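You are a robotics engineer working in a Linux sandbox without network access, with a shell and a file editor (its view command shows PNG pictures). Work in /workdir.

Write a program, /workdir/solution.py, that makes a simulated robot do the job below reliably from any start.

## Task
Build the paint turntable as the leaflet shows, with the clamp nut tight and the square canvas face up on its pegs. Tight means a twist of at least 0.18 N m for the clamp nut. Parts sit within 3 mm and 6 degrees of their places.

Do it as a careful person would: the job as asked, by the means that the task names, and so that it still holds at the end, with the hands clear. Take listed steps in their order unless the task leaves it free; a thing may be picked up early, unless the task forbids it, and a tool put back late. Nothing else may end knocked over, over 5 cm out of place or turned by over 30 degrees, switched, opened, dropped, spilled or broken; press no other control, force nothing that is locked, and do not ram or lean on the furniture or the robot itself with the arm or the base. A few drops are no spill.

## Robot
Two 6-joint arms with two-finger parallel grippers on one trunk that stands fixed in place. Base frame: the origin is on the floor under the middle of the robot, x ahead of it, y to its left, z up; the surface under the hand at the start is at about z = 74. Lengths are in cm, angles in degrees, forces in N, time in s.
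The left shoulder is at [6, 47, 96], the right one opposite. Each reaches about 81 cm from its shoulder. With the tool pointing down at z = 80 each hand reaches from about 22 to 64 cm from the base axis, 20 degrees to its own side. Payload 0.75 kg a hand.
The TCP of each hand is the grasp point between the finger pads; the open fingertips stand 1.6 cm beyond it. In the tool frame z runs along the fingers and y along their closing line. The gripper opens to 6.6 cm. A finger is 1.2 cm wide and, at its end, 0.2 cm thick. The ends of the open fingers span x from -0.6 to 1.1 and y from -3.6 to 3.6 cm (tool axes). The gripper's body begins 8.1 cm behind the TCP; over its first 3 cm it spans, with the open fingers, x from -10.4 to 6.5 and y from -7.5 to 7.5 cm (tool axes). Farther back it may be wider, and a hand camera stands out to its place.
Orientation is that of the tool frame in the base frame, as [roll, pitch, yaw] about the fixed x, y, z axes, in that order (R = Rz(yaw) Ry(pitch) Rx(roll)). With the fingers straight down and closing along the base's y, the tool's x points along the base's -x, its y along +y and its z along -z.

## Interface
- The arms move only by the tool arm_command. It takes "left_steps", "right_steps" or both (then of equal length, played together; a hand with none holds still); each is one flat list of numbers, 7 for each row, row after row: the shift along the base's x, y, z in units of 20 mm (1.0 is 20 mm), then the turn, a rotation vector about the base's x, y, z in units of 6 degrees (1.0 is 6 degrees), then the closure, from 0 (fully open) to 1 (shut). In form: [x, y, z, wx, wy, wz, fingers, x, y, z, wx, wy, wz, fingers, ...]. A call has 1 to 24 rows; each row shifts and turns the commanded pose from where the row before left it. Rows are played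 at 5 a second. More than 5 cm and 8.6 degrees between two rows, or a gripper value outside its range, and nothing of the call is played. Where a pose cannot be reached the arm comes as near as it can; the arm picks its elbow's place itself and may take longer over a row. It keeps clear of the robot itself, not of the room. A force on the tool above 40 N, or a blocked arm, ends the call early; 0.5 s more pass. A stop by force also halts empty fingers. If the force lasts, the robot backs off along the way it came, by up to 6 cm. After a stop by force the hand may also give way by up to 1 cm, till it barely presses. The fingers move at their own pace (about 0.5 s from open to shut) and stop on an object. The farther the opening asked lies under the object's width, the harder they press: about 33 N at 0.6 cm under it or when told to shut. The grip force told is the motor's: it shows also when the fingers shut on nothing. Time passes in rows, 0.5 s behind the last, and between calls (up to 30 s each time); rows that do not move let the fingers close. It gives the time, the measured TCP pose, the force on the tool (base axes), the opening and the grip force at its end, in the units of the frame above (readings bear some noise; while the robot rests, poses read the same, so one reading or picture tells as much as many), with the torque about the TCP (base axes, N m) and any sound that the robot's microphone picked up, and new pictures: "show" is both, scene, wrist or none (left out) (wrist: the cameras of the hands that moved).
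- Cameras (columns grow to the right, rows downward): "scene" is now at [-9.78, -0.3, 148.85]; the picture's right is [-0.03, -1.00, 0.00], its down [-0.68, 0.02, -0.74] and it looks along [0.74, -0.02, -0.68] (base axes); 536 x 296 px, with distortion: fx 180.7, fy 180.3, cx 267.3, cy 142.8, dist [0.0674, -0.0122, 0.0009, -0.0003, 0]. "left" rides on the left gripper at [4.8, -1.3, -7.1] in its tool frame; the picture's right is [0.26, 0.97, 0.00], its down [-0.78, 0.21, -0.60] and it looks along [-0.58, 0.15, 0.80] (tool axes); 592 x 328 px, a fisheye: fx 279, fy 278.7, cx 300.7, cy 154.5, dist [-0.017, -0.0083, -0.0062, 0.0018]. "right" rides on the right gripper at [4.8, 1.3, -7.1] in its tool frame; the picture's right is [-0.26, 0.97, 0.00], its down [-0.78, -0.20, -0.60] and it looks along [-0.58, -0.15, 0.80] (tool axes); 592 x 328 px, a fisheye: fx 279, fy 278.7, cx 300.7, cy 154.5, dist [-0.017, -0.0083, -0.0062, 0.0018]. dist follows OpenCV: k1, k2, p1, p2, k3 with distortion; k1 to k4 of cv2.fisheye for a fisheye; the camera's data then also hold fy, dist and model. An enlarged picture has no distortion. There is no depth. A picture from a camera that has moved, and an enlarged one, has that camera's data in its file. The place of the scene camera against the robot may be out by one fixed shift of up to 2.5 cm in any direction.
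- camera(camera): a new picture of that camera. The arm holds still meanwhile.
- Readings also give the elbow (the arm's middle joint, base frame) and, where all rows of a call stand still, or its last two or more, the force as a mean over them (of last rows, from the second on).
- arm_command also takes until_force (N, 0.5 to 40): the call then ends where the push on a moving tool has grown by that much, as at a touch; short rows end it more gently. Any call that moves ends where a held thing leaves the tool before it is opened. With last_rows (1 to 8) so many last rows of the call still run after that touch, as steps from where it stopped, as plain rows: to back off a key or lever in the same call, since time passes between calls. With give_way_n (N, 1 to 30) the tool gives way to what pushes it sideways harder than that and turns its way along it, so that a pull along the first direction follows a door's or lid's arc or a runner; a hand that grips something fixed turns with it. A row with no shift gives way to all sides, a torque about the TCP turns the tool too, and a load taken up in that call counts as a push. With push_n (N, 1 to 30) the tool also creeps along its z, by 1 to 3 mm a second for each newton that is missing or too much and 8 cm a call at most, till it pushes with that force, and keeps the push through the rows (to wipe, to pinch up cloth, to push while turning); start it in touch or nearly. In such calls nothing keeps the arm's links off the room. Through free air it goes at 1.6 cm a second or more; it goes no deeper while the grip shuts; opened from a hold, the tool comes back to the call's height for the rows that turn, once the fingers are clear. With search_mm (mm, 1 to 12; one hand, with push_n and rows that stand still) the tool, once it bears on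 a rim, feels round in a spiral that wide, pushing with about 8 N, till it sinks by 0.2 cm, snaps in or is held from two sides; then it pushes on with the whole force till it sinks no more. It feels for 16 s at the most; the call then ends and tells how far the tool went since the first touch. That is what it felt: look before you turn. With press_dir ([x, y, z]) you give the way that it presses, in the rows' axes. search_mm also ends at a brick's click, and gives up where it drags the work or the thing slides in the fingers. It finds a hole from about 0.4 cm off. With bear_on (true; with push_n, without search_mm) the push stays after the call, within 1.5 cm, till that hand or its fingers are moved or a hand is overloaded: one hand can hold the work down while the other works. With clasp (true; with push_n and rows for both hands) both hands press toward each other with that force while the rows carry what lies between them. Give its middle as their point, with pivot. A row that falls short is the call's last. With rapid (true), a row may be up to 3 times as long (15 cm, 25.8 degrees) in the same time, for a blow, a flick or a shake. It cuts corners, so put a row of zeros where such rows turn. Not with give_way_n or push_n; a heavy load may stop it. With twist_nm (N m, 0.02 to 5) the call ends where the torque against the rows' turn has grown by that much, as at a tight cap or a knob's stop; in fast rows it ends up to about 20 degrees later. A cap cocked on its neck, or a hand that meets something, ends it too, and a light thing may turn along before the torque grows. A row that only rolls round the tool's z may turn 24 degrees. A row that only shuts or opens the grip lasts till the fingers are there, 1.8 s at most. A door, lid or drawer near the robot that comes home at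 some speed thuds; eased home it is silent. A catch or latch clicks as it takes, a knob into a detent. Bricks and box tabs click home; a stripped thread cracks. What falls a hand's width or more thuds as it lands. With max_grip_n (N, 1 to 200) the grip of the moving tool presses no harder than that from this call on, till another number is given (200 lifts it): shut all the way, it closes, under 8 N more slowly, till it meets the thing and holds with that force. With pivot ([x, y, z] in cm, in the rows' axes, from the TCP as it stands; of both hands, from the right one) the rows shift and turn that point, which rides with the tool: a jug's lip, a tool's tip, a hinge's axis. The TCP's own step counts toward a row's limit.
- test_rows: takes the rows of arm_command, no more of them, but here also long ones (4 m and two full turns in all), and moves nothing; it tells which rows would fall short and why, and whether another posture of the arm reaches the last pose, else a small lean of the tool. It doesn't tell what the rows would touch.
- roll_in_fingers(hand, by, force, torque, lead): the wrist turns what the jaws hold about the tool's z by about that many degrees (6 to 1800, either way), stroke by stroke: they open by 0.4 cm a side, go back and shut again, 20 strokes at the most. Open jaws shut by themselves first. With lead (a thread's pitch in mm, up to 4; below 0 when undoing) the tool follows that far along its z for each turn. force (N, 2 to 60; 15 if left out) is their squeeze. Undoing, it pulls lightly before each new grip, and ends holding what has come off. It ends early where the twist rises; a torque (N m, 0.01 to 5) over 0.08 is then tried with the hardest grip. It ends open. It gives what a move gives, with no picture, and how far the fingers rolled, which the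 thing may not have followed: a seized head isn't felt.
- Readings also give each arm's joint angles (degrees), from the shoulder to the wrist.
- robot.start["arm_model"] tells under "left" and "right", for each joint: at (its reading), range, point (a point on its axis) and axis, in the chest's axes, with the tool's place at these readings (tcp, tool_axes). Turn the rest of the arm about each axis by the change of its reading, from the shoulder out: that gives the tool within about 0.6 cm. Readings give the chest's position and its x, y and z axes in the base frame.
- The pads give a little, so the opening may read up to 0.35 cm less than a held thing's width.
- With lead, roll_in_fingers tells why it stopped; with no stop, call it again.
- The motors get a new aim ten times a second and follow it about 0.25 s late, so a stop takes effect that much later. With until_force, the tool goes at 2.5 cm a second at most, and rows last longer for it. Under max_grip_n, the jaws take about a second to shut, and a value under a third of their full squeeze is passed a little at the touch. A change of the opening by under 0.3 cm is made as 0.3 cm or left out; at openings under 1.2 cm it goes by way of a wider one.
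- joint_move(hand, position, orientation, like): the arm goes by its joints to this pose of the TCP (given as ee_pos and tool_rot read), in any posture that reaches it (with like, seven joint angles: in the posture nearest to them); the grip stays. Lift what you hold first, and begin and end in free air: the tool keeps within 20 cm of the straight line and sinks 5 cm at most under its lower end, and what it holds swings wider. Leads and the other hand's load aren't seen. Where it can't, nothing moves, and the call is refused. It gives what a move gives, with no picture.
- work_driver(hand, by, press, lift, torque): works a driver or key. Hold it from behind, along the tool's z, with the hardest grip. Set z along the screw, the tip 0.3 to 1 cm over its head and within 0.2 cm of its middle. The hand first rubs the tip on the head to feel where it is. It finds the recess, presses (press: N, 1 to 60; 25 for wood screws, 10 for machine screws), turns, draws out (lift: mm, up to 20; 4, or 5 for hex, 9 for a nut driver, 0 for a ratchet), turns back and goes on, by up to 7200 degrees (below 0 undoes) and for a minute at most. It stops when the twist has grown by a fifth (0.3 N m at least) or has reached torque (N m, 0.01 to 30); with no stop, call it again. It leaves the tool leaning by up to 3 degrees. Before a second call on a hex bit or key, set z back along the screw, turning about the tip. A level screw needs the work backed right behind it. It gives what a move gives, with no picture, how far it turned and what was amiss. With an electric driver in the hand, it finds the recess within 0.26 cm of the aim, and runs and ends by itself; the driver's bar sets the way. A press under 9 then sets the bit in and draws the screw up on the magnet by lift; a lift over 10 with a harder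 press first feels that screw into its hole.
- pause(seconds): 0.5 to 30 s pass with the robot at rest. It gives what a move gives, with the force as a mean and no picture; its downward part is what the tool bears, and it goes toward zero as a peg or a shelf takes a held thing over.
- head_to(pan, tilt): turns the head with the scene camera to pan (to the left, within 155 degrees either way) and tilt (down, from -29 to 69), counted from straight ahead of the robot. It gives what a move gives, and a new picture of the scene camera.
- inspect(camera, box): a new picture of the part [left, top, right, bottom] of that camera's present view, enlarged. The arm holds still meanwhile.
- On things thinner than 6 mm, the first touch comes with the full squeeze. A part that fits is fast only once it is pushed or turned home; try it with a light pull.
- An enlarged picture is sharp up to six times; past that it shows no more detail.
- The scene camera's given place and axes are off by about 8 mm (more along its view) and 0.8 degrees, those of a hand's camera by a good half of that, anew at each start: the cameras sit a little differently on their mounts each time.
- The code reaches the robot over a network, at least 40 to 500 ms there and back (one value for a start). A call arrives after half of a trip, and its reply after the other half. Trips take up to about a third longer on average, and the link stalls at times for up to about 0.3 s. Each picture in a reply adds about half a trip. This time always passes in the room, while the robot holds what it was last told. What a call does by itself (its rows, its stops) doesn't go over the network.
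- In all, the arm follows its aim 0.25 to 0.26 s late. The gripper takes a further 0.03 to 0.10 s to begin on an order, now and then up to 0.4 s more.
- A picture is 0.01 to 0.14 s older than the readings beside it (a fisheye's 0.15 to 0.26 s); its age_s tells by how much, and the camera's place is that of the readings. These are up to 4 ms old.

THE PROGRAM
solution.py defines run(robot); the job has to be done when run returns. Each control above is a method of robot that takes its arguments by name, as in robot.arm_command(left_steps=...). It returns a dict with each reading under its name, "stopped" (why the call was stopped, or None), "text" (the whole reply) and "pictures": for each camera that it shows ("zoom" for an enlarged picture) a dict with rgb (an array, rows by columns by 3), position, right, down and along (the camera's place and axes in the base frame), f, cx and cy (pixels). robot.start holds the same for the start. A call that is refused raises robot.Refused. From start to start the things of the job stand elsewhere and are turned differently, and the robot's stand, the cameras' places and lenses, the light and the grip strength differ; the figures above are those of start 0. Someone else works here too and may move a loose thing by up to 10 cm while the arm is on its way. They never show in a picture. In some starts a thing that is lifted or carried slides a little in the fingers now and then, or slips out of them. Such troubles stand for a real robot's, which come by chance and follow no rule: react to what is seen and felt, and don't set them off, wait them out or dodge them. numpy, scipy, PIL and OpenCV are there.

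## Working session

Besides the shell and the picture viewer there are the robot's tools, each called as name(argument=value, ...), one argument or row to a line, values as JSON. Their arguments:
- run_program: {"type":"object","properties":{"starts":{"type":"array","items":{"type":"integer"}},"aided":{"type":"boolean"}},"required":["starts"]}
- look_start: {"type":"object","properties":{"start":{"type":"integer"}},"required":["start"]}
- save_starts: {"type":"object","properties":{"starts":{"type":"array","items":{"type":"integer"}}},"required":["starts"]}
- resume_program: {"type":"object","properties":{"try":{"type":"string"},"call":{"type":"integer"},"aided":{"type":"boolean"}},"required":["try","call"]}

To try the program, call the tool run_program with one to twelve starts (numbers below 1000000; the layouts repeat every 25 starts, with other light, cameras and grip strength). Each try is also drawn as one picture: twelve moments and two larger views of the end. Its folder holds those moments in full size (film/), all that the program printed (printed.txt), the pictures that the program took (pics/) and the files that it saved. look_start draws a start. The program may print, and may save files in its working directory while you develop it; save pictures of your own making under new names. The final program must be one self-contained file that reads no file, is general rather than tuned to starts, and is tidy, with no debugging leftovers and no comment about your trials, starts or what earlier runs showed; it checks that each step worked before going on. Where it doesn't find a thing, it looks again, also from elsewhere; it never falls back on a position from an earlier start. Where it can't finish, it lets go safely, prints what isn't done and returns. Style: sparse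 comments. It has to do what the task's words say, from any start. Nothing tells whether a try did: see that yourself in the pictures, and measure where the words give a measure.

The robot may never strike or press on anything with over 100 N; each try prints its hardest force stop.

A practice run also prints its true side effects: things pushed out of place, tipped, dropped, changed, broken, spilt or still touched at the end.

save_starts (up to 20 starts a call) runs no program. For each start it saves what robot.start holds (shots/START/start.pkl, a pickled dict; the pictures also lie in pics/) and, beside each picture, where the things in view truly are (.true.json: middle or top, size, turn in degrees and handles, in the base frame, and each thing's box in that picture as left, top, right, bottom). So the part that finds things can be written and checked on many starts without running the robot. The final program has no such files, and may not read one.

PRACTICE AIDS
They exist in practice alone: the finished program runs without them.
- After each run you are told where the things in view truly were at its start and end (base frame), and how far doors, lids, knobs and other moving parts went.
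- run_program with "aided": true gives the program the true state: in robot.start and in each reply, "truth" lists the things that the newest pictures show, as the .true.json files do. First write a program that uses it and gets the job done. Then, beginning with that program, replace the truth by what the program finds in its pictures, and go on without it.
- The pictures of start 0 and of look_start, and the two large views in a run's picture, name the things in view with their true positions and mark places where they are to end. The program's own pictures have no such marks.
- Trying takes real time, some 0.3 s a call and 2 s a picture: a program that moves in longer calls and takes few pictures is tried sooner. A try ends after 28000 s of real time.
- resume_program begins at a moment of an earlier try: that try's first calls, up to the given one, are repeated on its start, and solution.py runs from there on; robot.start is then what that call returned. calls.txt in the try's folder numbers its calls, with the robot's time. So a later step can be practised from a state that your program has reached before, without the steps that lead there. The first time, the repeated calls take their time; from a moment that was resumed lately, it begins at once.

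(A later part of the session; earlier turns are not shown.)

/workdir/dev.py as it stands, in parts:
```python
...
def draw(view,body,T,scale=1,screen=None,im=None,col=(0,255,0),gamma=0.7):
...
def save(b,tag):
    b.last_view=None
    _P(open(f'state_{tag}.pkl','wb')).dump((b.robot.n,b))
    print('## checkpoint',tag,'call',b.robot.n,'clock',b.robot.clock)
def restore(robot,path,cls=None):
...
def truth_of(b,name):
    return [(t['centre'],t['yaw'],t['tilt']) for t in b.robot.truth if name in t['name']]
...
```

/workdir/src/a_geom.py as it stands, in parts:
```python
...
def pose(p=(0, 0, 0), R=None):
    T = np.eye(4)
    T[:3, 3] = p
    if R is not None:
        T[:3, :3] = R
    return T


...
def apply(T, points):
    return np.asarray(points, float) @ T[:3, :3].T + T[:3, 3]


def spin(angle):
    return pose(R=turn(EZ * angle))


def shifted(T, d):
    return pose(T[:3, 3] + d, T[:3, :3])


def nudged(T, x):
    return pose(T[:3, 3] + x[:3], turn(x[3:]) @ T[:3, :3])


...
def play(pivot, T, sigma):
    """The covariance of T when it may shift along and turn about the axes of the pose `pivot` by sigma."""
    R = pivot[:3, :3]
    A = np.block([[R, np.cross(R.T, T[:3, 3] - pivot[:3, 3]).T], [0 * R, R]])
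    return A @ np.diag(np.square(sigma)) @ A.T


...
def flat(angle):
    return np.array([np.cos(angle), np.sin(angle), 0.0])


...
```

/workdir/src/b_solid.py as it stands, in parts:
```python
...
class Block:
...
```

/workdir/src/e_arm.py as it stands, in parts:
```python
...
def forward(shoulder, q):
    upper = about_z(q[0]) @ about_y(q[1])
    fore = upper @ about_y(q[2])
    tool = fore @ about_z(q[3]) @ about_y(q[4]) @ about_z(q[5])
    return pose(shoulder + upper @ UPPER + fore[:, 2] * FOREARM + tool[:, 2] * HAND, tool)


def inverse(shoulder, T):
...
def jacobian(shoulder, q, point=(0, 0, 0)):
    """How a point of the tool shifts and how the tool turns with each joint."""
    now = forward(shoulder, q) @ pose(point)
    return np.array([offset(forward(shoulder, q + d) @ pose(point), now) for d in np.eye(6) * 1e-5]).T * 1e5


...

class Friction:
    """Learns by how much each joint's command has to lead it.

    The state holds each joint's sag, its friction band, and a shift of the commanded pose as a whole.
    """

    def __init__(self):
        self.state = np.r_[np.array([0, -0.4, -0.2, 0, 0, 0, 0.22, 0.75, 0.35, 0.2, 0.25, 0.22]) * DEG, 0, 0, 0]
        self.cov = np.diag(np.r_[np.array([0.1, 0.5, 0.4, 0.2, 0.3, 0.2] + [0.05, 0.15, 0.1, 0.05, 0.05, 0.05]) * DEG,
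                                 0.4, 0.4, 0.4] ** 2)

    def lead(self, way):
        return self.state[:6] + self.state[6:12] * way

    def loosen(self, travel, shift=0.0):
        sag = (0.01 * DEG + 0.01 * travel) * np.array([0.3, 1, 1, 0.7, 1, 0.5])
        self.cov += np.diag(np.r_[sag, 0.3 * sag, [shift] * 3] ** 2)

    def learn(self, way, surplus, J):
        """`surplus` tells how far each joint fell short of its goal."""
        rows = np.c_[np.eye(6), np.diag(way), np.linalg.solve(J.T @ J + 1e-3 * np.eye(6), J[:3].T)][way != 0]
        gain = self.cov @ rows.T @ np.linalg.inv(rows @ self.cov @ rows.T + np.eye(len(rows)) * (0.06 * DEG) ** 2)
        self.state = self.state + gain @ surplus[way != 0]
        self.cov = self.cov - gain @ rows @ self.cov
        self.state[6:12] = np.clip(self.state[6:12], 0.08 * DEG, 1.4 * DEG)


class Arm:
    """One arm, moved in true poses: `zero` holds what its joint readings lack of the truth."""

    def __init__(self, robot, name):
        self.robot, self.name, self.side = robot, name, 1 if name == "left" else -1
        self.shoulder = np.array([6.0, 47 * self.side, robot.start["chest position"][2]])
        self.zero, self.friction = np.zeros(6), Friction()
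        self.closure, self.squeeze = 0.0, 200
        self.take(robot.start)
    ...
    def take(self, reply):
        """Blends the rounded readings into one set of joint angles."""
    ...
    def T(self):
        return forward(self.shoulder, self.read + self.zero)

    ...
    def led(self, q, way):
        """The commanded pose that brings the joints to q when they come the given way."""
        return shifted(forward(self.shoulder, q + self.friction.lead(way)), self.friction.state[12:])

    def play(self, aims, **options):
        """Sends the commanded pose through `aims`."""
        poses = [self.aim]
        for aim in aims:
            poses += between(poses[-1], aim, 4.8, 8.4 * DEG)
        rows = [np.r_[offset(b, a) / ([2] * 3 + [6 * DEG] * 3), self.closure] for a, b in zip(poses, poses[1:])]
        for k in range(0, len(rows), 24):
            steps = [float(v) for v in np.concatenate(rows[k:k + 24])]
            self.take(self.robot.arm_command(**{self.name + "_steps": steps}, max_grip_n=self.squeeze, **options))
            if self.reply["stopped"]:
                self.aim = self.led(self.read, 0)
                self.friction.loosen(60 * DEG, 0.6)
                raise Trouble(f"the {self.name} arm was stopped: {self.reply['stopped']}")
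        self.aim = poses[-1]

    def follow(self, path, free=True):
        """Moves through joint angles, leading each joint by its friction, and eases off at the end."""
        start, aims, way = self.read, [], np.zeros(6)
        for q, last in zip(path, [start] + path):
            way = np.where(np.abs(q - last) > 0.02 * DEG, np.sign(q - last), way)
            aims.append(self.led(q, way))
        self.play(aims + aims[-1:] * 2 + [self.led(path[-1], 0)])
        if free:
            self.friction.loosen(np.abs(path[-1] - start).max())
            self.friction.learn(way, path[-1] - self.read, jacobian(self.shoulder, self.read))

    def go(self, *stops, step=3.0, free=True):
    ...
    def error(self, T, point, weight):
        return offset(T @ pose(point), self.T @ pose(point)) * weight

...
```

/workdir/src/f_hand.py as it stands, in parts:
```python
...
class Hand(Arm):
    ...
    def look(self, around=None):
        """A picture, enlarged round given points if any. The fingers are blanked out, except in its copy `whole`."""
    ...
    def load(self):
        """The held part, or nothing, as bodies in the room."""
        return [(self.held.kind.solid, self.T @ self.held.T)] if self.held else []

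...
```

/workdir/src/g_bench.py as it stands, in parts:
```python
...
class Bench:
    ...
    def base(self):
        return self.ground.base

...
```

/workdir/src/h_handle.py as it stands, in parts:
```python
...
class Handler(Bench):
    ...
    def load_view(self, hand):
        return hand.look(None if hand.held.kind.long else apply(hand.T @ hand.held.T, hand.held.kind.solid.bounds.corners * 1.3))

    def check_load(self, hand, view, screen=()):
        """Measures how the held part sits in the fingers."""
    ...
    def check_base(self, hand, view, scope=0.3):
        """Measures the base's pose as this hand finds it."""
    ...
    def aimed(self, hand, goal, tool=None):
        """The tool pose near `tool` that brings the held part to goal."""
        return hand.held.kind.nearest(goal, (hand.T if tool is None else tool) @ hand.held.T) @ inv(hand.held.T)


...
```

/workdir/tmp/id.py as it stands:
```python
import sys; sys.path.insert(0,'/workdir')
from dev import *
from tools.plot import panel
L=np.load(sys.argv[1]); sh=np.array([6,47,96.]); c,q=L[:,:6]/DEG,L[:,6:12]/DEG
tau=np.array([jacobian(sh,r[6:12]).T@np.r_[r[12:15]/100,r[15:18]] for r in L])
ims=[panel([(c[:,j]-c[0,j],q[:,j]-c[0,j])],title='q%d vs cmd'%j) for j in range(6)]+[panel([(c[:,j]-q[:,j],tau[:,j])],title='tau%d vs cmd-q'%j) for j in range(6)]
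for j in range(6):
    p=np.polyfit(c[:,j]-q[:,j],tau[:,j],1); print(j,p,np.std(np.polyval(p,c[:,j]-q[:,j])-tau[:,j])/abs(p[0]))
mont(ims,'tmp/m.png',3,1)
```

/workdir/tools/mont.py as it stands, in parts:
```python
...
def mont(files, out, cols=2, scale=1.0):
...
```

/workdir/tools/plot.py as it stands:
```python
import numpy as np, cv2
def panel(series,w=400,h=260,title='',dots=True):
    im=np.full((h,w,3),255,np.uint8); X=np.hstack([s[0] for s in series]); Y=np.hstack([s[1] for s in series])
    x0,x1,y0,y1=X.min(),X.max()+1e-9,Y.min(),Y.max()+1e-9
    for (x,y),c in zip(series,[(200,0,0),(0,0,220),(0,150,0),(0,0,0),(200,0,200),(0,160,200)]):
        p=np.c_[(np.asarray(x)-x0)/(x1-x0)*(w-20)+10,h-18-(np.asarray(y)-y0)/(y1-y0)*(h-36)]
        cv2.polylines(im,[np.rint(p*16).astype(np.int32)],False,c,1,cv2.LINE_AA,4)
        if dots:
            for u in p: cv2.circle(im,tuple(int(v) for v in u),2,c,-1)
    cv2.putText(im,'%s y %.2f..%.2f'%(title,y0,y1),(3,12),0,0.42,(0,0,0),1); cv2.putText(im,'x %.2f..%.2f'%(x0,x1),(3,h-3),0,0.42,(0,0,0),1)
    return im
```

```bash
cd /workdir; cat > solution.py <<'E'
import sys,time; sys.path.insert(0,'/workdir')
from dev import *
def run(robot):
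    b=restore(robot,'/workdir/runs/022_start0/state_hover.pkl',Handler)
    h=b.left; h.go(shifted(h.T,EZ*4))
    for name,x,n in (('x',[-.025,0,0,0,0,0],36),('wz',[0,0,0,0,0,.05*DEG],30),('none',[0]*6,8)):
        print(name,np.linalg.solve(jacobian(h.shoulder,h.read),x)/DEG)
        for k in range(n):
            q=h.read; h.play([nudged(h.aim,np.array(x))]*2); d=(h.read-q)/DEG
            if np.abs(d).max()>0.035: print(k,' '.join('%5.2f'%v for v in d))
E
```

```text
(no output)
```

resume_program(
  try="022_start0",
  call=71,
  aided=true,
)

```text
start 0: the program ran to its end; ended at 231 s after 75 calls; force stops 0; side effects: spin bearing is still touched; picture: runs/026_start0/film.png
truly, at the start (base frame, cm): thrust bearing middle [30.4, 17.9, 75.4], turned 171.0 degrees; turntable hub middle [40.3, 24.5, 77.5], turned -90.0 degrees; turntable arm middle [51.3, 28.6, 75.5], turned -80.0 degrees; turntable arm middle [56.8, 26.0, 75.5], turned -90.0 degrees; thick washer middle [43.8, 15.3, 75.1], turned 20.0 degrees; canvas peg middle [40.2, 19.5, 77.0], turned -88.0 degrees; canvas peg middle [61.5, 31.9, 77.0], turned -167.0 degrees; canvas peg middle [48.7, 14.2, 77.0], turned -155.0 degrees; canvas peg middle [29.1, 27.6, 77.0], turned 117.0 degrees; square canvas middle [45.8, -41.6, 82.5], turned -90.0 degrees; splash wall middle [45.8, -21.9, 80.4], turned 0.0 degrees; splash wall middle [45.8, -26.4, 80.4], turned 0.0 degrees; splash wall middle [45.8, -30.9, 80.4], turned 0.0 degrees; splash wall middle [45.8, -35.4, 80.4], turned 0.0 degrees; clamp nut middle [63.6, 27.0, 75.2], turned 63.0 degrees; turntable base middle [45.8, -4.0, 77.2], turned -90.0 degrees
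truly, at the end (base frame, cm): thrust bearing middle [45.0, -4.0, 84.2], turned 135.0 degrees; turntable hub middle [40.3, 24.5, 77.5], turned -90.0 degrees; turntable arm middle [51.3, 28.6, 75.5], turned -80.0 degrees; turntable arm middle [56.8, 26.0, 75.5], turned -90.0 degrees; thick washer middle [43.8, 15.3, 75.1], turned 20.0 degrees; canvas peg middle [40.2, 19.5, 77.0], turned -88.0 degrees; canvas peg middle [61.5, 31.9, 77.0], turned -167.0 degrees; canvas peg middle [48.7, 14.2, 77.0], turned -155.0 degrees; canvas peg middle [29.1, 27.6, 77.0], turned 117.0 degrees; square canvas middle [45.8, -41.6, 82.5], turned -90.0 degrees; splash wall middle [45.8, -21.9, 80.4], turned 0.0 degrees; splash wall middle [45.8, -26.4, 80.4], turned 0.0 degrees; splash wall middle [45.8, -30.9, 80.4], turned 0.0 degrees; splash wall middle [45.8, -35.4, 80.4], turned 0.0 degrees; clamp nut middle [63.6, 27.0, 75.2], turned 63.0 degrees; turntable base middle [45.8, -4.0, 77.2], turned -90.0 degrees
x [-0.02 -0.03  0.06  0.03 -0.02 -0.05]
0 -0.00 -0.02 -0.00  0.11 -0.00 -0.19
2  0.01 -0.04  0.09  0.00 -0.09 -0.00
4 -0.03 -0.02  0.00  0.08  0.02 -0.12
6 -0.01 -0.06  0.09 -0.00 -0.02 -0.00
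7 -0.01 -0.01  0.00  0.02  0.00 -0.08
8 -0.06 -0.01  0.09  0.19 -0.01 -0.21
11 -0.01 -0.06  0.09 -0.00 -0.02 -0.00
13 -0.03 -0.01  0.10  0.10  0.00 -0.11
14 -0.01 -0.04  0.06  0.00 -0.02 -0.00
15  0.01 -0.01  0.03  0.00 -0.07  0.00
16 -0.09 -0.04  0.04  0.03  0.02 -0.17
17 -0.02 -0.00  0.00  0.07  0.00 -0.02
19 -0.07 -0.04  0.13  0.10 -0.04 -0.12
21 -0.00 -0.03  0.04 -0.00  0.01  0.00
22 -0.07 -0.02  0.01  0.01  0.01 -0.09
23 -0.01 -0.04  0.06  0.00 -0.02 -0.00
27 -0.01 -0.03  0.04  0.10  0.01 -0.21
28 -0.01 -0.03  0.06  0.01 -0.03  0.02
29  0.01 -0.01  0.04 -0.00 -0.06 -0.00
31 -0.01 -0.03  0.08  0.09 -0.01 -0.12
32 -0.01 -0.02  0.12  0.03 -0.01 -0.07
34 -0.00 -0.04  0.06  0.00 -0.01 -0.00
35 -0.06 -0.00  0.32  0.17 -0.09 -0.22
wz [-0.01  0.01 -0.02  0.03  0.03 -0.07]
0 -0.02 -0.04  0.03  0.01  0.01 -0.00
1  0.00 -0.03  0.05  0.00 -0.02 -0.00
5 -0.00 -0.04  0.02 -0.00 -0.00  0.00
6 -0.01 -0.01  0.01  0.01  0.10 -0.38
7 -0.01 -0.02 -0.00  0.17  0.01 -0.01
10 -0.00 -0.04  0.02 -0.00 -0.00  0.00
12 -0.00 -0.04  0.05  0.00 -0.02 -0.00
13  0.01  0.00 -0.17  0.02  0.31 -0.58
14 -0.01  0.00 -0.06 -0.00  0.03  0.00
17 -0.04  0.01 -0.08 -0.01  0.02 -0.00
20  0.02  0.02 -0.11  0.01  0.09  0.01
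25 -0.01  0.02 -0.06  0.21  0.34 -0.71
27 -0.00  0.04 -0.09 -0.00  0.00  0.00
28 -0.03 -0.01 -0.03 -0.00  0.07 -0.00
29 -0.04 -0.00 -0.01  0.11  0.01 -0.20
none [ 0. -0.  0. -0.  0. -0.]
1 -0.02  0.00  0.01  0.07  0.00 -0.02
3 -0.01 -0.03  0.04  0.00 -0.01  0.02
```

```bash
cd /workdir; head -40 runs/026_start0/printed.txt
```

```text
x [-0.02 -0.03  0.06  0.03 -0.02 -0.05]
0 -0.00 -0.02 -0.00  0.11 -0.00 -0.19
2  0.01 -0.04  0.09  0.00 -0.09 -0.00
4 -0.03 -0.02  0.00  0.08  0.02 -0.12
6 -0.01 -0.06  0.09 -0.00 -0.02 -0.00
7 -0.01 -0.01  0.00  0.02  0.00 -0.08
8 -0.06 -0.01  0.09  0.19 -0.01 -0.21
11 -0.01 -0.06  0.09 -0.00 -0.02 -0.00
13 -0.03 -0.01  0.10  0.10  0.00 -0.11
14 -0.01 -0.04  0.06  0.00 -0.02 -0.00
15  0.01 -0.01  0.03  0.00 -0.07  0.00
16 -0.09 -0.04  0.04  0.03  0.02 -0.17
17 -0.02 -0.00  0.00  0.07  0.00 -0.02
19 -0.07 -0.04  0.13  0.10 -0.04 -0.12
21 -0.00 -0.03  0.04 -0.00  0.01  0.00
22 -0.07 -0.02  0.01  0.01  0.01 -0.09
23 -0.01 -0.04  0.06  0.00 -0.02 -0.00
27 -0.01 -0.03  0.04  0.10  0.01 -0.21
28 -0.01 -0.03  0.06  0.01 -0.03  0.02
29  0.01 -0.01  0.04 -0.00 -0.06 -0.00
31 -0.01 -0.03  0.08  0.09 -0.01 -0.12
32 -0.01 -0.02  0.12  0.03 -0.01 -0.07
34 -0.00 -0.04  0.06  0.00 -0.01 -0.00
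35 -0.06 -0.00  0.32  0.17 -0.09 -0.22
wz [-0.01  0.01 -0.02  0.03  0.03 -0.07]
0 -0.02 -0.04  0.03  0.01  0.01 -0.00
1  0.00 -0.03  0.05  0.00 -0.02 -0.00
5 -0.00 -0.04  0.02 -0.00 -0.00  0.00
6 -0.01 -0.01  0.01  0.01  0.10 -0.38
7 -0.01 -0.02 -0.00  0.17  0.01 -0.01
10 -0.00 -0.04  0.02 -0.00 -0.00  0.00
12 -0.00 -0.04  0.05  0.00 -0.02 -0.00
13  0.01  0.00 -0.17  0.02  0.31 -0.58
14 -0.01  0.00 -0.06 -0.00  0.03  0.00
17 -0.04  0.01 -0.08 -0.01  0.02 -0.00
20  0.02  0.02 -0.11  0.01  0.09  0.01
25 -0.01  0.02 -0.06  0.21  0.34 -0.71
27 -0.00  0.04 -0.09 -0.00  0.00  0.00
28 -0.03 -0.01 -0.03 -0.00  0.07 -0.00
29 -0.04 -0.00 -0.01  0.11  0.01 -0.20
```

```bash
cd /workdir; cat > solution.py <<'E'
import sys,time; sys.path.insert(0,'/workdir')
from dev import *
def run(robot):
    b=restore(robot,'/workdir/runs/022_start0/state_hover.pkl',Handler)
    h=b.left; h.go(shifted(h.T,EZ*4))
    q0=inverse(h.shoulder,h.aim); amp=np.array([.5,1.3,.8,.6,.6,.6])*DEG; per=np.array([36,44,40,28,32,24])
    L=[]
    for k in range(70):
        ph=(k/per+0.25)%1; tri=np.where(ph<.5,4*ph-1,3-4*ph)
        q=q0+amp*tri; T=forward(h.shoulder,q)
        h.play([T@spin(2.6*DEG),T,T,T])
        L.append(np.r_[q,h.read,h.reply['left_contact_force'],h.reply['left_wrist_torque'],b.robot.clock])
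    np.save('L.npy',np.array(L))
E
sed -i 's/^mont(ims,/mont(ims[:6],/' tmp/id.py
```

```text
(no output)
```

resume_program(
  try="022_start0",
  call=71,
  aided=true,
)

```text
start 0: the program ran to its end; ended at 255 s after 71 calls; force stops 0; side effects: spin bearing is still touched; picture: runs/027_start0/film.png
truly, at the start (base frame, cm): thrust bearing middle [30.4, 17.9, 75.4], turned 171.0 degrees; turntable hub middle [40.3, 24.5, 77.5], turned -90.0 degrees; turntable arm middle [51.3, 28.6, 75.5], turned -80.0 degrees; turntable arm middle [56.8, 26.0, 75.5], turned -90.0 degrees; thick washer middle [43.8, 15.3, 75.1], turned 20.0 degrees; canvas peg middle [40.2, 19.5, 77.0], turned -88.0 degrees; canvas peg middle [61.5, 31.9, 77.0], turned -167.0 degrees; canvas peg middle [48.7, 14.2, 77.0], turned -155.0 degrees; canvas peg middle [29.1, 27.6, 77.0], turned 117.0 degrees; square canvas middle [45.8, -41.6, 82.5], turned -90.0 degrees; splash wall middle [45.8, -21.9, 80.4], turned 0.0 degrees; splash wall middle [45.8, -26.4, 80.4], turned 0.0 degrees; splash wall middle [45.8, -30.9, 80.4], turned 0.0 degrees; splash wall middle [45.8, -35.4, 80.4], turned 0.0 degrees; clamp nut middle [63.6, 27.0, 75.2], turned 63.0 degrees; turntable base middle [45.8, -4.0, 77.2], turned -90.0 degrees
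truly, at the end (base frame, cm): thrust bearing middle [45.5, -4.4, 83.9], turned 134.0 degrees; turntable hub middle [40.3, 24.5, 77.5], turned -90.0 degrees; turntable arm middle [51.3, 28.6, 75.5], turned -80.0 degrees; turntable arm middle [56.8, 26.0, 75.5], turned -90.0 degrees; thick washer middle [43.8, 15.3, 75.1], turned 20.0 degrees; canvas peg middle [40.2, 19.5, 77.0], turned -88.0 degrees; canvas peg middle [61.5, 31.9, 77.0], turned -167.0 degrees; canvas peg middle [48.7, 14.2, 77.0], turned -155.0 degrees; canvas peg middle [29.1, 27.6, 77.0], turned 117.0 degrees; square canvas middle [45.8, -41.6, 82.5], turned -90.0 degrees; splash wall middle [45.8, -21.9, 80.4], turned 0.0 degrees; splash wall middle [45.8, -26.4, 80.4], turned 0.0 degrees; splash wall middle [45.8, -30.9, 80.4], turned 0.0 degrees; splash wall middle [45.8, -35.4, 80.4], turned 0.0 degrees; clamp nut middle [63.6, 27.0, 75.2], turned 63.0 degrees; turntable base middle [45.8, -4.0, 77.2], turned -90.0 degrees
```

```bash
cd /workdir; python tmp/id.py runs/027_start0/L.npy >/dev/null
```

```text
(no output)
```

View /workdir/tmp/m.png

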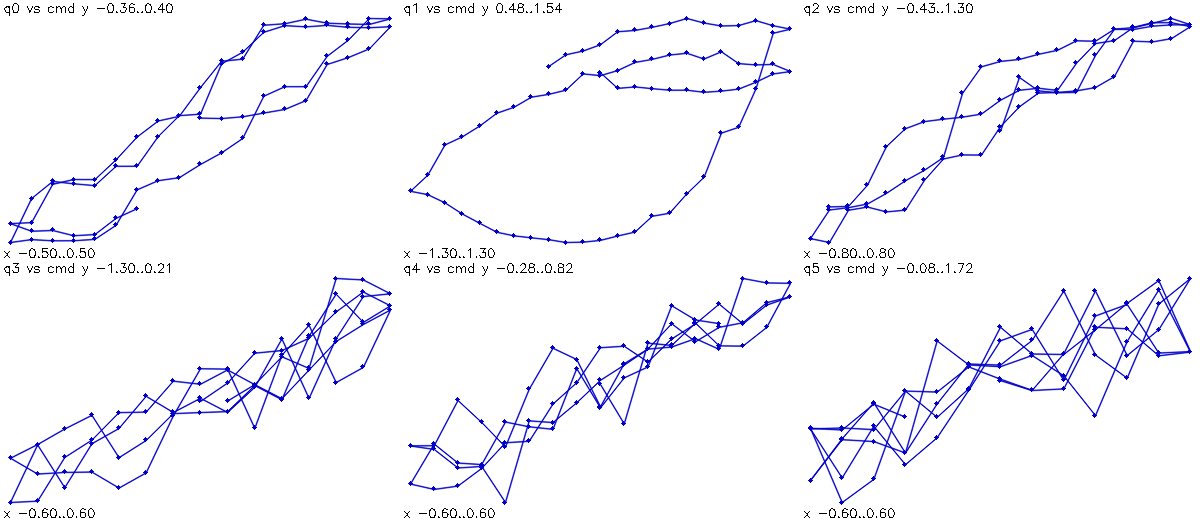

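```bash
cd /workdir; cat > tmp/id3.py <<'E'
import sys; sys.path.insert(0,'/workdir')
from dev import *
from tools.plot import panel
A=np.load('runs/025_start0/L.npy')[:70]; B=np.load('runs/027_start0/L.npy'); sh=np.array([6,47,96.])
k=np.arange(70); ims=[]
for j in range(6):
    a,b=[(L[:,6+j]-L[:,j])/DEG for L in (A,B)]; print(j,np.corrcoef(np.diff(a),np.diff(b))[0,1])
    ims.append(panel([(k,a),(k,b)],600,200,title='q%d-cmd'%j))
mont(ims,'tmp/m.png',2,1)
E
python tmp/id3.py
```

```text
0 0.2916054845695777
1 0.8835880784489779
2 0.265801400812841
3 0.00414303255629732
4 0.11353288190875455
5 0.16526870412106426
```

View /workdir/tmp/m.png

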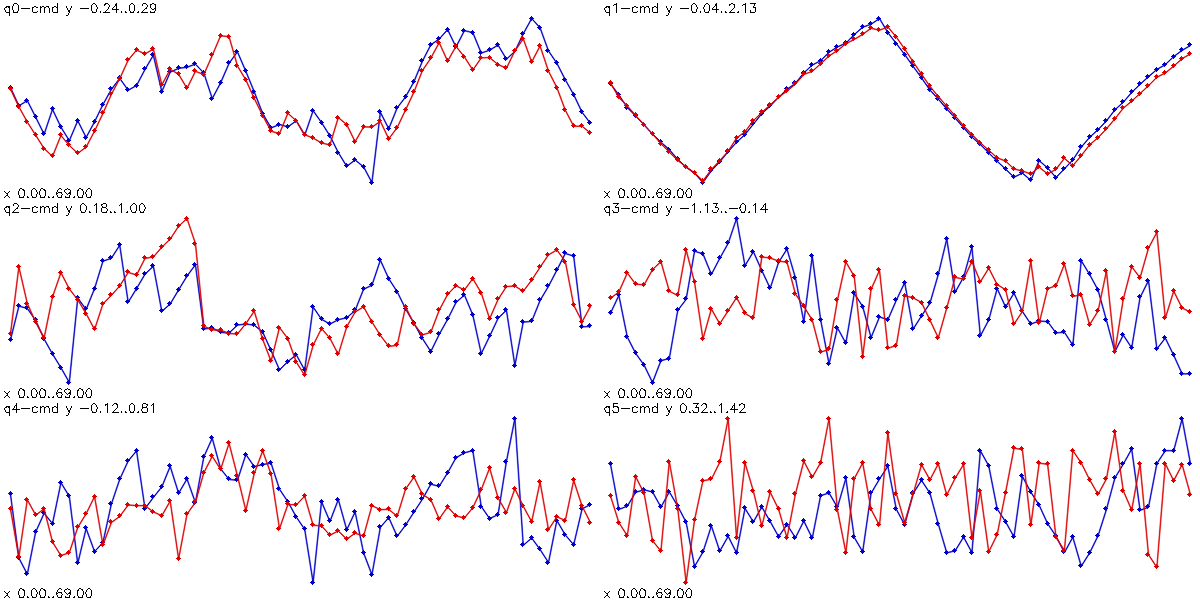

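```bash
cd /workdir
python - <<'E'
s=open('/workdir/src/e_arm.py').read()
a=s.index("class Friction:"); b=s.index("class Arm:")
s=s[:a]+'''class Friction:
    """Learns by how much each joint's command has to lead it: by its sag, and by its friction band either way."""

    SCATTER = np.array([0.06, 0.12, 0.18, 0.22, 0.18, 0.22]) * DEG

    def __init__(self):
        self.state = np.array([[0, -0.4, -0.2, 0, 0, 0], [0.16, 0.75, 0.25, 0.12, 0.15, 0.12]]).T * DEG
        self.cov = np.array([np.diag([0.4, band]) for band in (0.04, 0.15, 0.07, 0.03, 0.03, 0.03)]) ** 2 * DEG ** 2

    def lead(self, way):
        return self.state[:, 0] + self.state[:, 1] * way

    def loosen(self, travel):
        self.cov[:, 0, 0] += ((0.02 * DEG + 0.012 * travel) * np.array([0.4, 1.5, 1, 1, 1, 1])) ** 2
        self.cov[:, 1, 1] += ((0.003 * DEG + 0.004 * travel) * np.array([0.1, 1.5, 0.4, 0.1, 0.1, 0.1])) ** 2

    def learn(self, way, short):
        """`short` tells how far each joint fell short of its goal."""
        went = np.where(way != 0, way, -np.sign(short) * (np.abs(short) > self.SCATTER))
        for j in np.flatnonzero(went):
            row = np.array([1, went[j]])
            gain = self.cov[j] @ row / (row @ self.cov[j] @ row + self.SCATTER[j] ** 2)
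            self.state[j] += gain * (short[j] + self.state[j, 1] * (way[j] - went[j]))
            self.cov[j] -= np.outer(gain, row @ self.cov[j])
        self.state[:, 1] = np.clip(self.state[:, 1], 0.08 * DEG, 1.5 * DEG)


'''+s[b:]
s=s.replace("return shifted(forward(self.shoulder, q + self.friction.lead(way)), self.friction.state[12:])","return forward(self.shoulder, q + self.friction.lead(way))")
s=s.replace("self.friction.loosen(60 * DEG, 0.6)","self.friction.loosen(60 * DEG)")
s=s.replace("self.friction.learn(way, path[-1] - self.read, jacobian(self.shoulder, self.read))","self.friction.learn(way, path[-1] - self.read)")
s=s.replace("self.play(aims + aims[-1:] * 2 + [self.led(path[-1], 0)])","self.play(aims + aims[-1:] * 2 + [self.led(path[-1], 0)])")
open('/workdir/src/e_arm.py','w').write(s)
s=open('/workdir/src/h_handle.py').read()
s+='''    def lower(self, hand, tool, entry):
        """Eases the held part down to its seat, which it first may touch `entry` above it. Returns the height left."""
        point, inward = hand.held.T[:3, 3], -0.16 * tool[:3, 2] * [1, 1, 0]
        stuck, lowest = 0, np.inf
        while stuck < 7:
            height = -hand.error(tool, point, 1)[2]
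            stuck, lowest = (0, height) if height < lowest - 0.07 else (stuck + 1, lowest)
            if height < 0.1:
                break
            step = (0.2 if height > entry - 0.5 else 0.4) + 0.04 * stuck
            aside = inward + flat(2.4 * stuck) * 0.03 * stuck
            hand.inch(shifted(tool, EZ * max(height - step, -0.15) + aside), point, (1, 1, 1, 3, 3, 3), free=height - step > entry)
        return height

'''
open('/workdir/src/h_handle.py','w').write(s)
E
cat > solution.py <<'E'
import sys,time; sys.path.insert(0,'/workdir')
from dev import *
def run(robot):
    b=restore(robot,'/workdir/runs/022_start0/state_hover.pkl',Handler)
    h=b.left; seat=pose(EZ*BOSS); old=h.friction; h.friction=Friction(); h.friction.state[:,0]=old.state[:6]
    def meas(tag):
        b.check_load(h,b.load_view(h)); b.check_base(h,h.look())
        rel=inv(b.base)@h.T@h.held.T
        print(tag,'rel',rel[:3,3].round(2),rel[:2,2].round(3),'inhand',h.held.T[:3,3].round(2),truth_of(b,'bearing'))
    i0=Arm.inch; tr=[]
    def inch(s,*a,**k):
        i0(s,*a,**k); tr.append('(%.0f %.0f %.0f)'%tuple(100*((inv(b.base)@h.T@h.held.T)[:3,3]-[0,0,BOSS])))
    Arm.inch=inch
    for cyc in range(4):
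        tool=b.aimed(h,b.base@seat); h.go(shifted(tool,EZ*5.5),free=False,step=1.5); h.go(shifted(tool,EZ*4.2)); meas('hover')
        tool=b.aimed(h,b.base@seat); h.go(shifted(tool,EZ*3.4))
        left=b.lower(h,tool,2.8); print(' '.join(tr)); tr.clear(); meas('down %.2f'%left)
    print(h.friction.state.T/DEG)
E
```

```text
(no output)
```

resume_program(
  try="022_start0",
  call=71,
  aided=true,
)

```text
start 0: the program crashed; ended at 257 s after 74 calls; force stops 0; side effects: spin bearing is still touched; picture: runs/028_start0/film.png
truly, at the start (base frame, cm): thrust bearing middle [30.4, 17.9, 75.4], turned 171.0 degrees; turntable hub middle [40.3, 24.5, 77.5], turned -90.0 degrees; turntable arm middle [51.3, 28.6, 75.5], turned -80.0 degrees; turntable arm middle [56.8, 26.0, 75.5], turned -90.0 degrees; thick washer middle [43.8, 15.3, 75.1], turned 20.0 degrees; canvas peg middle [40.2, 19.5, 77.0], turned -88.0 degrees; canvas peg middle [61.5, 31.9, 77.0], turned -167.0 degrees; canvas peg middle [48.7, 14.2, 77.0], turned -155.0 degrees; canvas peg middle [29.1, 27.6, 77.0], turned 117.0 degrees; square canvas middle [45.8, -41.6, 82.5], turned -90.0 degrees; splash wall middle [45.8, -21.9, 80.4], turned 0.0 degrees; splash wall middle [45.8, -26.4, 80.4], turned 0.0 degrees; splash wall middle [45.8, -30.9, 80.4], turned 0.0 degrees; splash wall middle [45.8, -35.4, 80.4], turned 0.0 degrees; clamp nut middle [63.6, 27.0, 75.2], turned 63.0 degrees; turntable base middle [45.8, -4.0, 77.2], turned -90.0 degrees
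truly, at the end (base frame, cm): thrust bearing middle [45.8, -4.0, 79.4], turned 134.0 degrees; turntable hub middle [40.3, 24.5, 77.5], turned -90.0 degrees; turntable arm middle [56.8, 26.0, 75.5], turned -90.0 degrees; thick washer middle [43.8, 15.3, 75.1], turned 20.0 degrees; canvas peg middle [40.2, 19.5, 77.0], turned -88.0 degrees; canvas peg middle [61.5, 31.9, 77.0], turned -167.0 degrees; canvas peg middle [48.7, 14.2, 77.0], turned -155.0 degrees; canvas peg middle [29.1, 27.6, 77.0], turned 117.0 degrees; square canvas middle [45.8, -41.5, 82.5], turned -90.0 degrees; splash wall middle [45.8, -21.8, 80.4], turned 0.0 degrees; splash wall middle [45.8, -26.3, 80.4], turned 0.0 degrees; splash wall middle [45.8, -30.8, 80.4], turned 0.0 degrees; splash wall middle [45.8, -35.3, 80.4], turned 0.0 degrees; clamp nut middle [63.6, 27.0, 75.2], turned 62.0 degrees; turntable base middle [45.8, -4.0, 77.2], turned -90.0 degrees; turntable board middle [45.8, -4.0, 75.4], turned -90.0 degrees
hover rel [0.01 0.01 6.34] [0.   0.01] inhand [0.92 0.02 1.69] [([45.7, -4.0, 81.7], 134.0, 1)]
(-21 20 286) (-2 10 261) (0 6 257) (6 2 249) (6 4 249) (6 3 249) (7 -3 239) (7 -3 238) (5 -2 239) (4 1 239) (10 -2 225) (11 -5 217) (11 -6 216) (11 -5 216) (16 -9 213) (15 -6 213) (15 -8 207) (17 -7 205) (14 -5 206) (13 -5 205) (11 -5 205) (12 -3 205) (15 -9 199) (16 -8 199) (14 -8 198) (15 -9 199) (10 -5 200) (10 -1 203) (12 -3 200) (16 -5 192) (16 -5 188) (12 -3 189) (13 -3 188) (12 -2 188) (12 -4 188) (16 -7 182) (16 -7 180) (15 -6 182) (15 -6 181) (14 -5 180) (10 -5 175) (13 -3 166) (13 -6 158) (13 -7 158) (13 -7 154) (13 -7 153) (12 -6 154) (13 -4 156) (15 -4 152) (16 -5 137) (16 -7 136) (16 -6 134) (18 -8 114) (18 -8 115) (17 -7 115) (16 -8 113) (16 -6 111) (11 -5 106) (11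 -10 99) (8 -2 100) (10 -1 68) (9 -1 51) (6 -1 35) (8 -3 26) (6 -2 17) (5 -2 13) (7 -1 11) (3 -4 4)
Traceback (most recent call last):
  File "solution.py", line 17, in run
    left=b.lower(h,tool,2.8); print(' '.join(tr)); tr.clear(); meas('down %.2f'%left)
                                                               ~~~~^^^^^^^^^^^^^^^^^^
  File "solution.py", line 7, in meas
    b.check_load(h,b.load_view(h)); b.check_base(h,h.look())
    ~~~~~~~~~~~~^^^^^^^^^^^^^^^^^^
  File "/workdir/src/h_handle.py", line 99, in check_load
    raise Trouble(f"the {kind.name} slipped out of the fingers")
dev.Trouble: the thrust bearing slipped out of the fingers
```

```bash
cd /workdir; cat > solution.py <<'E'
import sys,time; sys.path.insert(0,'/workdir')
from dev import *
def run(robot):
    b=restore(robot,'/workdir/runs/022_start0/state_hover.pkl',Handler)
    for h in b.hands: h.take(robot.start)
    o=b.right; P=apply(b.base,[0,0,SPINDLE])
    z=o.look(P+Block((-1.8,-1.8,-2),(1.8,1.8,1)).corners); y=b.left.look(P+Block((-1.8,-1.8,-2),(1.8,1.8,1)).corners)
    mont([draw(z,None,None),draw(y,None,None)],'/workdir/tmp/m.png',2,1); print([t for t in b.robot.truth if 'bearing' in t['name'] or 'base' in t['name']],b.left.gap)
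E
tail -3 runs/028_start0/calls.txt
```

```text
143 255.0 s arm_command
144 256.5 s arm_command
145 256.7 s inspect
```

resume_program(
  try="028_start0",
  call=144,
  aided=true,
)

```text
start 0: the program ran to its end; ended at 257 s after 2 calls; force stops 0; side effects: spin bearing is still touched; picture: runs/029_start0/film.png
truly, at the start (base frame, cm): thrust bearing middle [30.4, 17.9, 75.4], turned 171.0 degrees; turntable hub middle [40.3, 24.5, 77.5], turned -90.0 degrees; turntable arm middle [51.3, 28.6, 75.5], turned -80.0 degrees; turntable arm middle [56.8, 26.0, 75.5], turned -90.0 degrees; thick washer middle [43.8, 15.3, 75.1], turned 20.0 degrees; canvas peg middle [40.2, 19.5, 77.0], turned -88.0 degrees; canvas peg middle [61.5, 31.9, 77.0], turned -167.0 degrees; canvas peg middle [48.7, 14.2, 77.0], turned -155.0 degrees; canvas peg middle [29.1, 27.6, 77.0], turned 117.0 degrees; square canvas middle [45.8, -41.6, 82.5], turned -90.0 degrees; splash wall middle [45.8, -21.9, 80.4], turned 0.0 degrees; splash wall middle [45.8, -26.4, 80.4], turned 0.0 degrees; splash wall middle [45.8, -30.9, 80.4], turned 0.0 degrees; splash wall middle [45.8, -35.4, 80.4], turned 0.0 degrees; clamp nut middle [63.6, 27.0, 75.2], turned 63.0 degrees; turntable base middle [45.8, -4.0, 77.2], turned -90.0 degrees
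truly, at the end (base frame, cm): thrust bearing middle [45.8, -4.0, 79.4], turned 134.0 degrees; turntable hub middle [40.3, 24.5, 77.5], turned -90.0 degrees; turntable arm middle [56.8, 26.0, 75.5], turned -90.0 degrees; thick washer middle [43.8, 15.3, 75.1], turned 20.0 degrees; canvas peg middle [40.2, 19.5, 77.0], turned -88.0 degrees; canvas peg middle [61.5, 31.9, 77.0], turned -167.0 degrees; canvas peg middle [48.7, 14.2, 77.0], turned -155.0 degrees; canvas peg middle [29.1, 27.6, 77.0], turned 117.0 degrees; square canvas middle [45.8, -41.5, 82.5], turned -90.0 degrees; splash wall middle [45.8, -21.8, 80.4], turned 0.0 degrees; splash wall middle [45.8, -26.3, 80.4], turned 0.0 degrees; splash wall middle [45.8, -30.8, 80.4], turned 0.0 degrees; splash wall middle [45.8, -35.3, 80.4], turned 0.0 degrees; clamp nut middle [63.6, 27.0, 75.2], turned 62.0 degrees; turntable base middle [45.8, -4.0, 77.2], turned -90.0 degrees; turntable board middle [45.8, -4.0, 75.4], turned -90.0 degrees
[{'name': 'thrust bearing', 'centre': [45.8, -4.0, 79.4], 'size': [3.2, 3.2, 1.0], 'yaw': 134.0, 'tilt': 9, 'foot_top_z': [78.6, 80.2]}, {'name': 'turntable base', 'centre': [45.8, -4.0, 77.2], 'size': [29.0, 29.0, 4.6], 'yaw': -90.0, 'tilt': 0, 'foot_top_z': [74.9, 79.5]}] 2.69
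```

View /workdir/tmp/m.png

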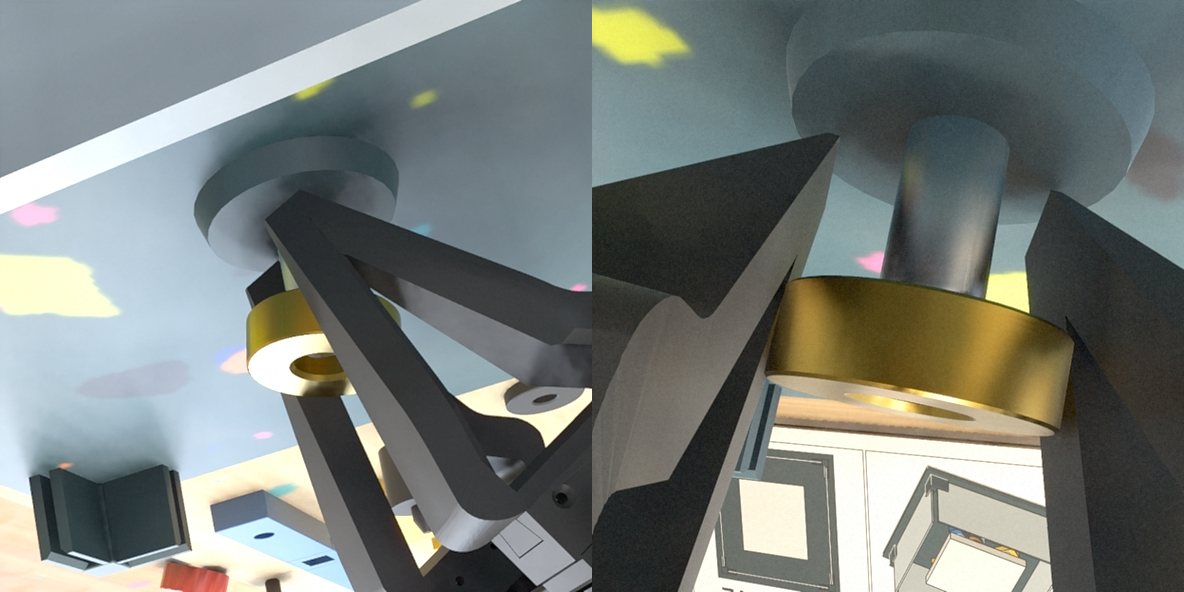

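```bash
cd /workdir; cat > solution.py <<'E'
import sys,time; sys.path.insert(0,'/workdir')
from dev import *
def run(robot):
    b=restore(robot,'/workdir/runs/022_start0/state_hover.pkl',Handler)
    h=b.left; old=h.friction; h.friction=Friction(); h.friction.state[:,0]=old.state[:6]
    def meas(tag):
        F=h.reply.get('left_mean force'); b.check_load(h,b.load_view(h))
        rel=inv(b.base)@h.T@h.held.T
        print(tag,'rel',rel[:3,3].round(2),rel[:2,2].round(3),'inhand',h.held.T[:3,3].round(2),F,h.gap,h.grip_force,truth_of(b,'bearing')[0][2])
    for name,place,n in (('flat',[-3,5,PLATE],14),):
        tool=b.aimed(h,b.base@pose(place)); h.go(shifted(h.T,EZ*1.5),shifted(tool,EZ*5),shifted(tool,EZ*0.8))
        h.play([shifted(h.aim,-EZ*0.9)])
        for k in range(n):
            h.play([shifted(h.aim,-EZ*0.3)]*4); meas('%s %.1f'%(name,0.3*k))
E
```

```text
(no output)
```

resume_program(
  try="022_start0",
  call=71,
  aided=true,
)

```text
start 0: the program ran to its end; ended at 178 s after 30 calls; force stops 0; side effects: spin base is still touched; spin bearing is still touched; picture: runs/030_start0/film.png
truly, at the start (base frame, cm): thrust bearing middle [30.4, 17.9, 75.4], turned 171.0 degrees; turntable hub middle [40.3, 24.5, 77.5], turned -90.0 degrees; turntable arm middle [51.3, 28.6, 75.5], turned -80.0 degrees; turntable arm middle [56.8, 26.0, 75.5], turned -90.0 degrees; thick washer middle [43.8, 15.3, 75.1], turned 20.0 degrees; canvas peg middle [40.2, 19.5, 77.0], turned -88.0 degrees; canvas peg middle [61.5, 31.9, 77.0], turned -167.0 degrees; canvas peg middle [48.7, 14.2, 77.0], turned -155.0 degrees; canvas peg middle [29.1, 27.6, 77.0], turned 117.0 degrees; square canvas middle [45.8, -41.6, 82.5], turned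 -90.0 degrees; splash wall middle [45.8, -21.9, 80.4], turned 0.0 degrees; splash wall middle [45.8, -26.4, 80.4], turned 0.0 degrees; splash wall middle [45.8, -30.9, 80.4], turned 0.0 degrees; splash wall middle [45.8, -35.4, 80.4], turned 0.0 degrees; clamp nut middle [63.6, 27.0, 75.2], turned 63.0 degrees; turntable base middle [45.8, -4.0, 77.2], turned -90.0 degrees
truly, at the end (base frame, cm): thrust bearing middle [43.9, -0.1, 76.6], turned 132.0 degrees; turntable hub middle [40.3, 24.5, 77.5], turned -90.0 degrees; turntable arm middle [51.3, 28.6, 75.5], turned -80.0 degrees; turntable arm middle [56.8, 26.0, 75.5], turned -90.0 degrees; canvas peg middle [40.2, 19.5, 77.0], turned -88.0 degrees; canvas peg middle [61.5, 31.9, 77.0], turned -167.0 degrees; canvas peg middle [48.7, 14.2, 77.0], turned -156.0 degrees; canvas peg middle [29.1, 27.6, 77.0], turned 117.0 degrees; square canvas middle [45.8, -41.6, 82.5], turned -90.0 degrees; splash wall middle [45.8, -21.9, 80.4], turned 0.0 degrees; splash wall middle [45.8, -26.4, 80.4], turned 0.0 degrees; splash wall middle [45.8, -30.9, 80.4], turned 0.0 degrees; splash wall middle [45.8, -35.4, 80.4], turned 0.0 degrees; clamp nut middle [63.6, 27.0, 75.2], turned 62.0 degrees; turntable base middle [45.8, -4.0, 77.2], turned -90.0 degrees; turntable board middle [45.8, -4.0, 75.4], turned -90.0 degrees
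flat 0.0 rel [-2.91  5.24  1.63] [-0.    0.01] inhand [0.89 0.04 1.72] [-0.95, 0.77, 0.78] 3.0 33.1 1
flat 0.3 rel [-2.92  5.25  1.3 ] [-0.01  0.01] inhand [0.93 0.03 1.71] [-0.37, 0.91, 0.69] 3.0 33.1 1
flat 0.6 rel [-2.85  5.21  1.19] [-0.01  0.01] inhand [0.89 0.05 1.71] [-0.78, 1.37, 2.45] 3.0 33.2 1
flat 0.9 rel [-2.83  5.15  1.19] [0.01 0.  ] inhand [0.89 0.03 1.69] [-1.96, 2.64, 5.26] 3.0 32.6 0
flat 1.2 rel [-2.74  5.04  1.18] [0.01 0.  ] inhand [0.91 0.03 1.7 ] [-1.54, 2.65, 7.0] 3.0 33.2 0
flat 1.5 rel [-2.61  4.88  1.19] [0. 0.] inhand [0.88 0.03 1.69] [-1.92, 3.14, 9.66] 3.0 33.0 0
flat 1.8 rel [-2.51  4.74  1.19] [0.01 0.  ] inhand [0.88 0.04 1.69] [-2.26, 3.47, 11.62] 3.0 32.8 0
flat 2.1 rel [-2.44  4.64  1.2 ] [0. 0.] inhand [0.9  0.03 1.68] [-2.21, 3.32, 13.59] 3.0 32.5 0
flat 2.4 rel [-2.32  4.47  1.18] [0.   0.01] inhand [0.91 0.04 1.71] [-2.7, 3.52, 16.14] 3.0 32.7 0
flat 2.7 rel [-2.25  4.37  1.2 ] [0.   0.01] inhand [0.92 0.02 1.68] [-2.51, 3.41, 17.56] 3.0 32.9 0
flat 3.0 rel [-2.14  4.22  1.19] [0.   0.01] inhand [0.9  0.03 1.69] [-2.78, 4.0, 18.9] 3.0 32.8 1
flat 3.3 rel [-2.08  4.13  1.21] [0.   0.01] inhand [0.89 0.03 1.66] [-3.07, 4.01, 19.84] 3.0 32.5 1
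flat 3.6 rel [-1.99  3.99  1.21] [0.   0.01] inhand [0.89 0.02 1.65] [-3.28, 4.5, 21.41] 3.0 32.5 1
flat 3.9 rel [-1.86  3.81  1.2 ] [0.   0.01] inhand [0.89 0.   1.67] [-3.76, 4.73, 23.49] 3.0 33.4 1
```

```bash
cd /workdir; cat > solution.py <<'E'
import sys,time; sys.path.insert(0,'/workdir')
from dev import *
def run(robot):
    b=restore(robot,'/workdir/runs/022_start0/state_hover.pkl',Handler)
    h=b.left; old=h.friction; h.friction=Friction(); h.friction.state[:,0]=old.state[:6]
    def meas(tag):
        F=h.reply.get('left_mean force'); b.check_load(h,b.load_view(h))
        rel=inv(b.base)@h.T@h.held.T
        print(tag,'rel',rel[:3,3].round(2),rel[:2,2].round(3),'inhand',h.held.T[:3,3].round(2),F,h.gap,h.grip_force,truth_of(b,'bearing')[0][2])
    for name,way,n in (('y',h.T[:3,1]*0.85,9),('x',np.cross(h.T[:3,1],EZ)*1.0,6)):
        tool=b.aimed(h,shifted(b.base@pose(EZ*SPINDLE),way)); h.go(shifted(h.T,EZ*1.5),free=False); h.go(shifted(tool,EZ*2.5)); h.go(shifted(tool,EZ*1.2))
        h.play([shifted(h.aim,-EZ*1.5)])
        for k in range(n):
            h.play([shifted(h.aim,-EZ*0.3)]*4); meas('%s %.1f'%(name,0.3*k))
E
```

```text
(no output)
```

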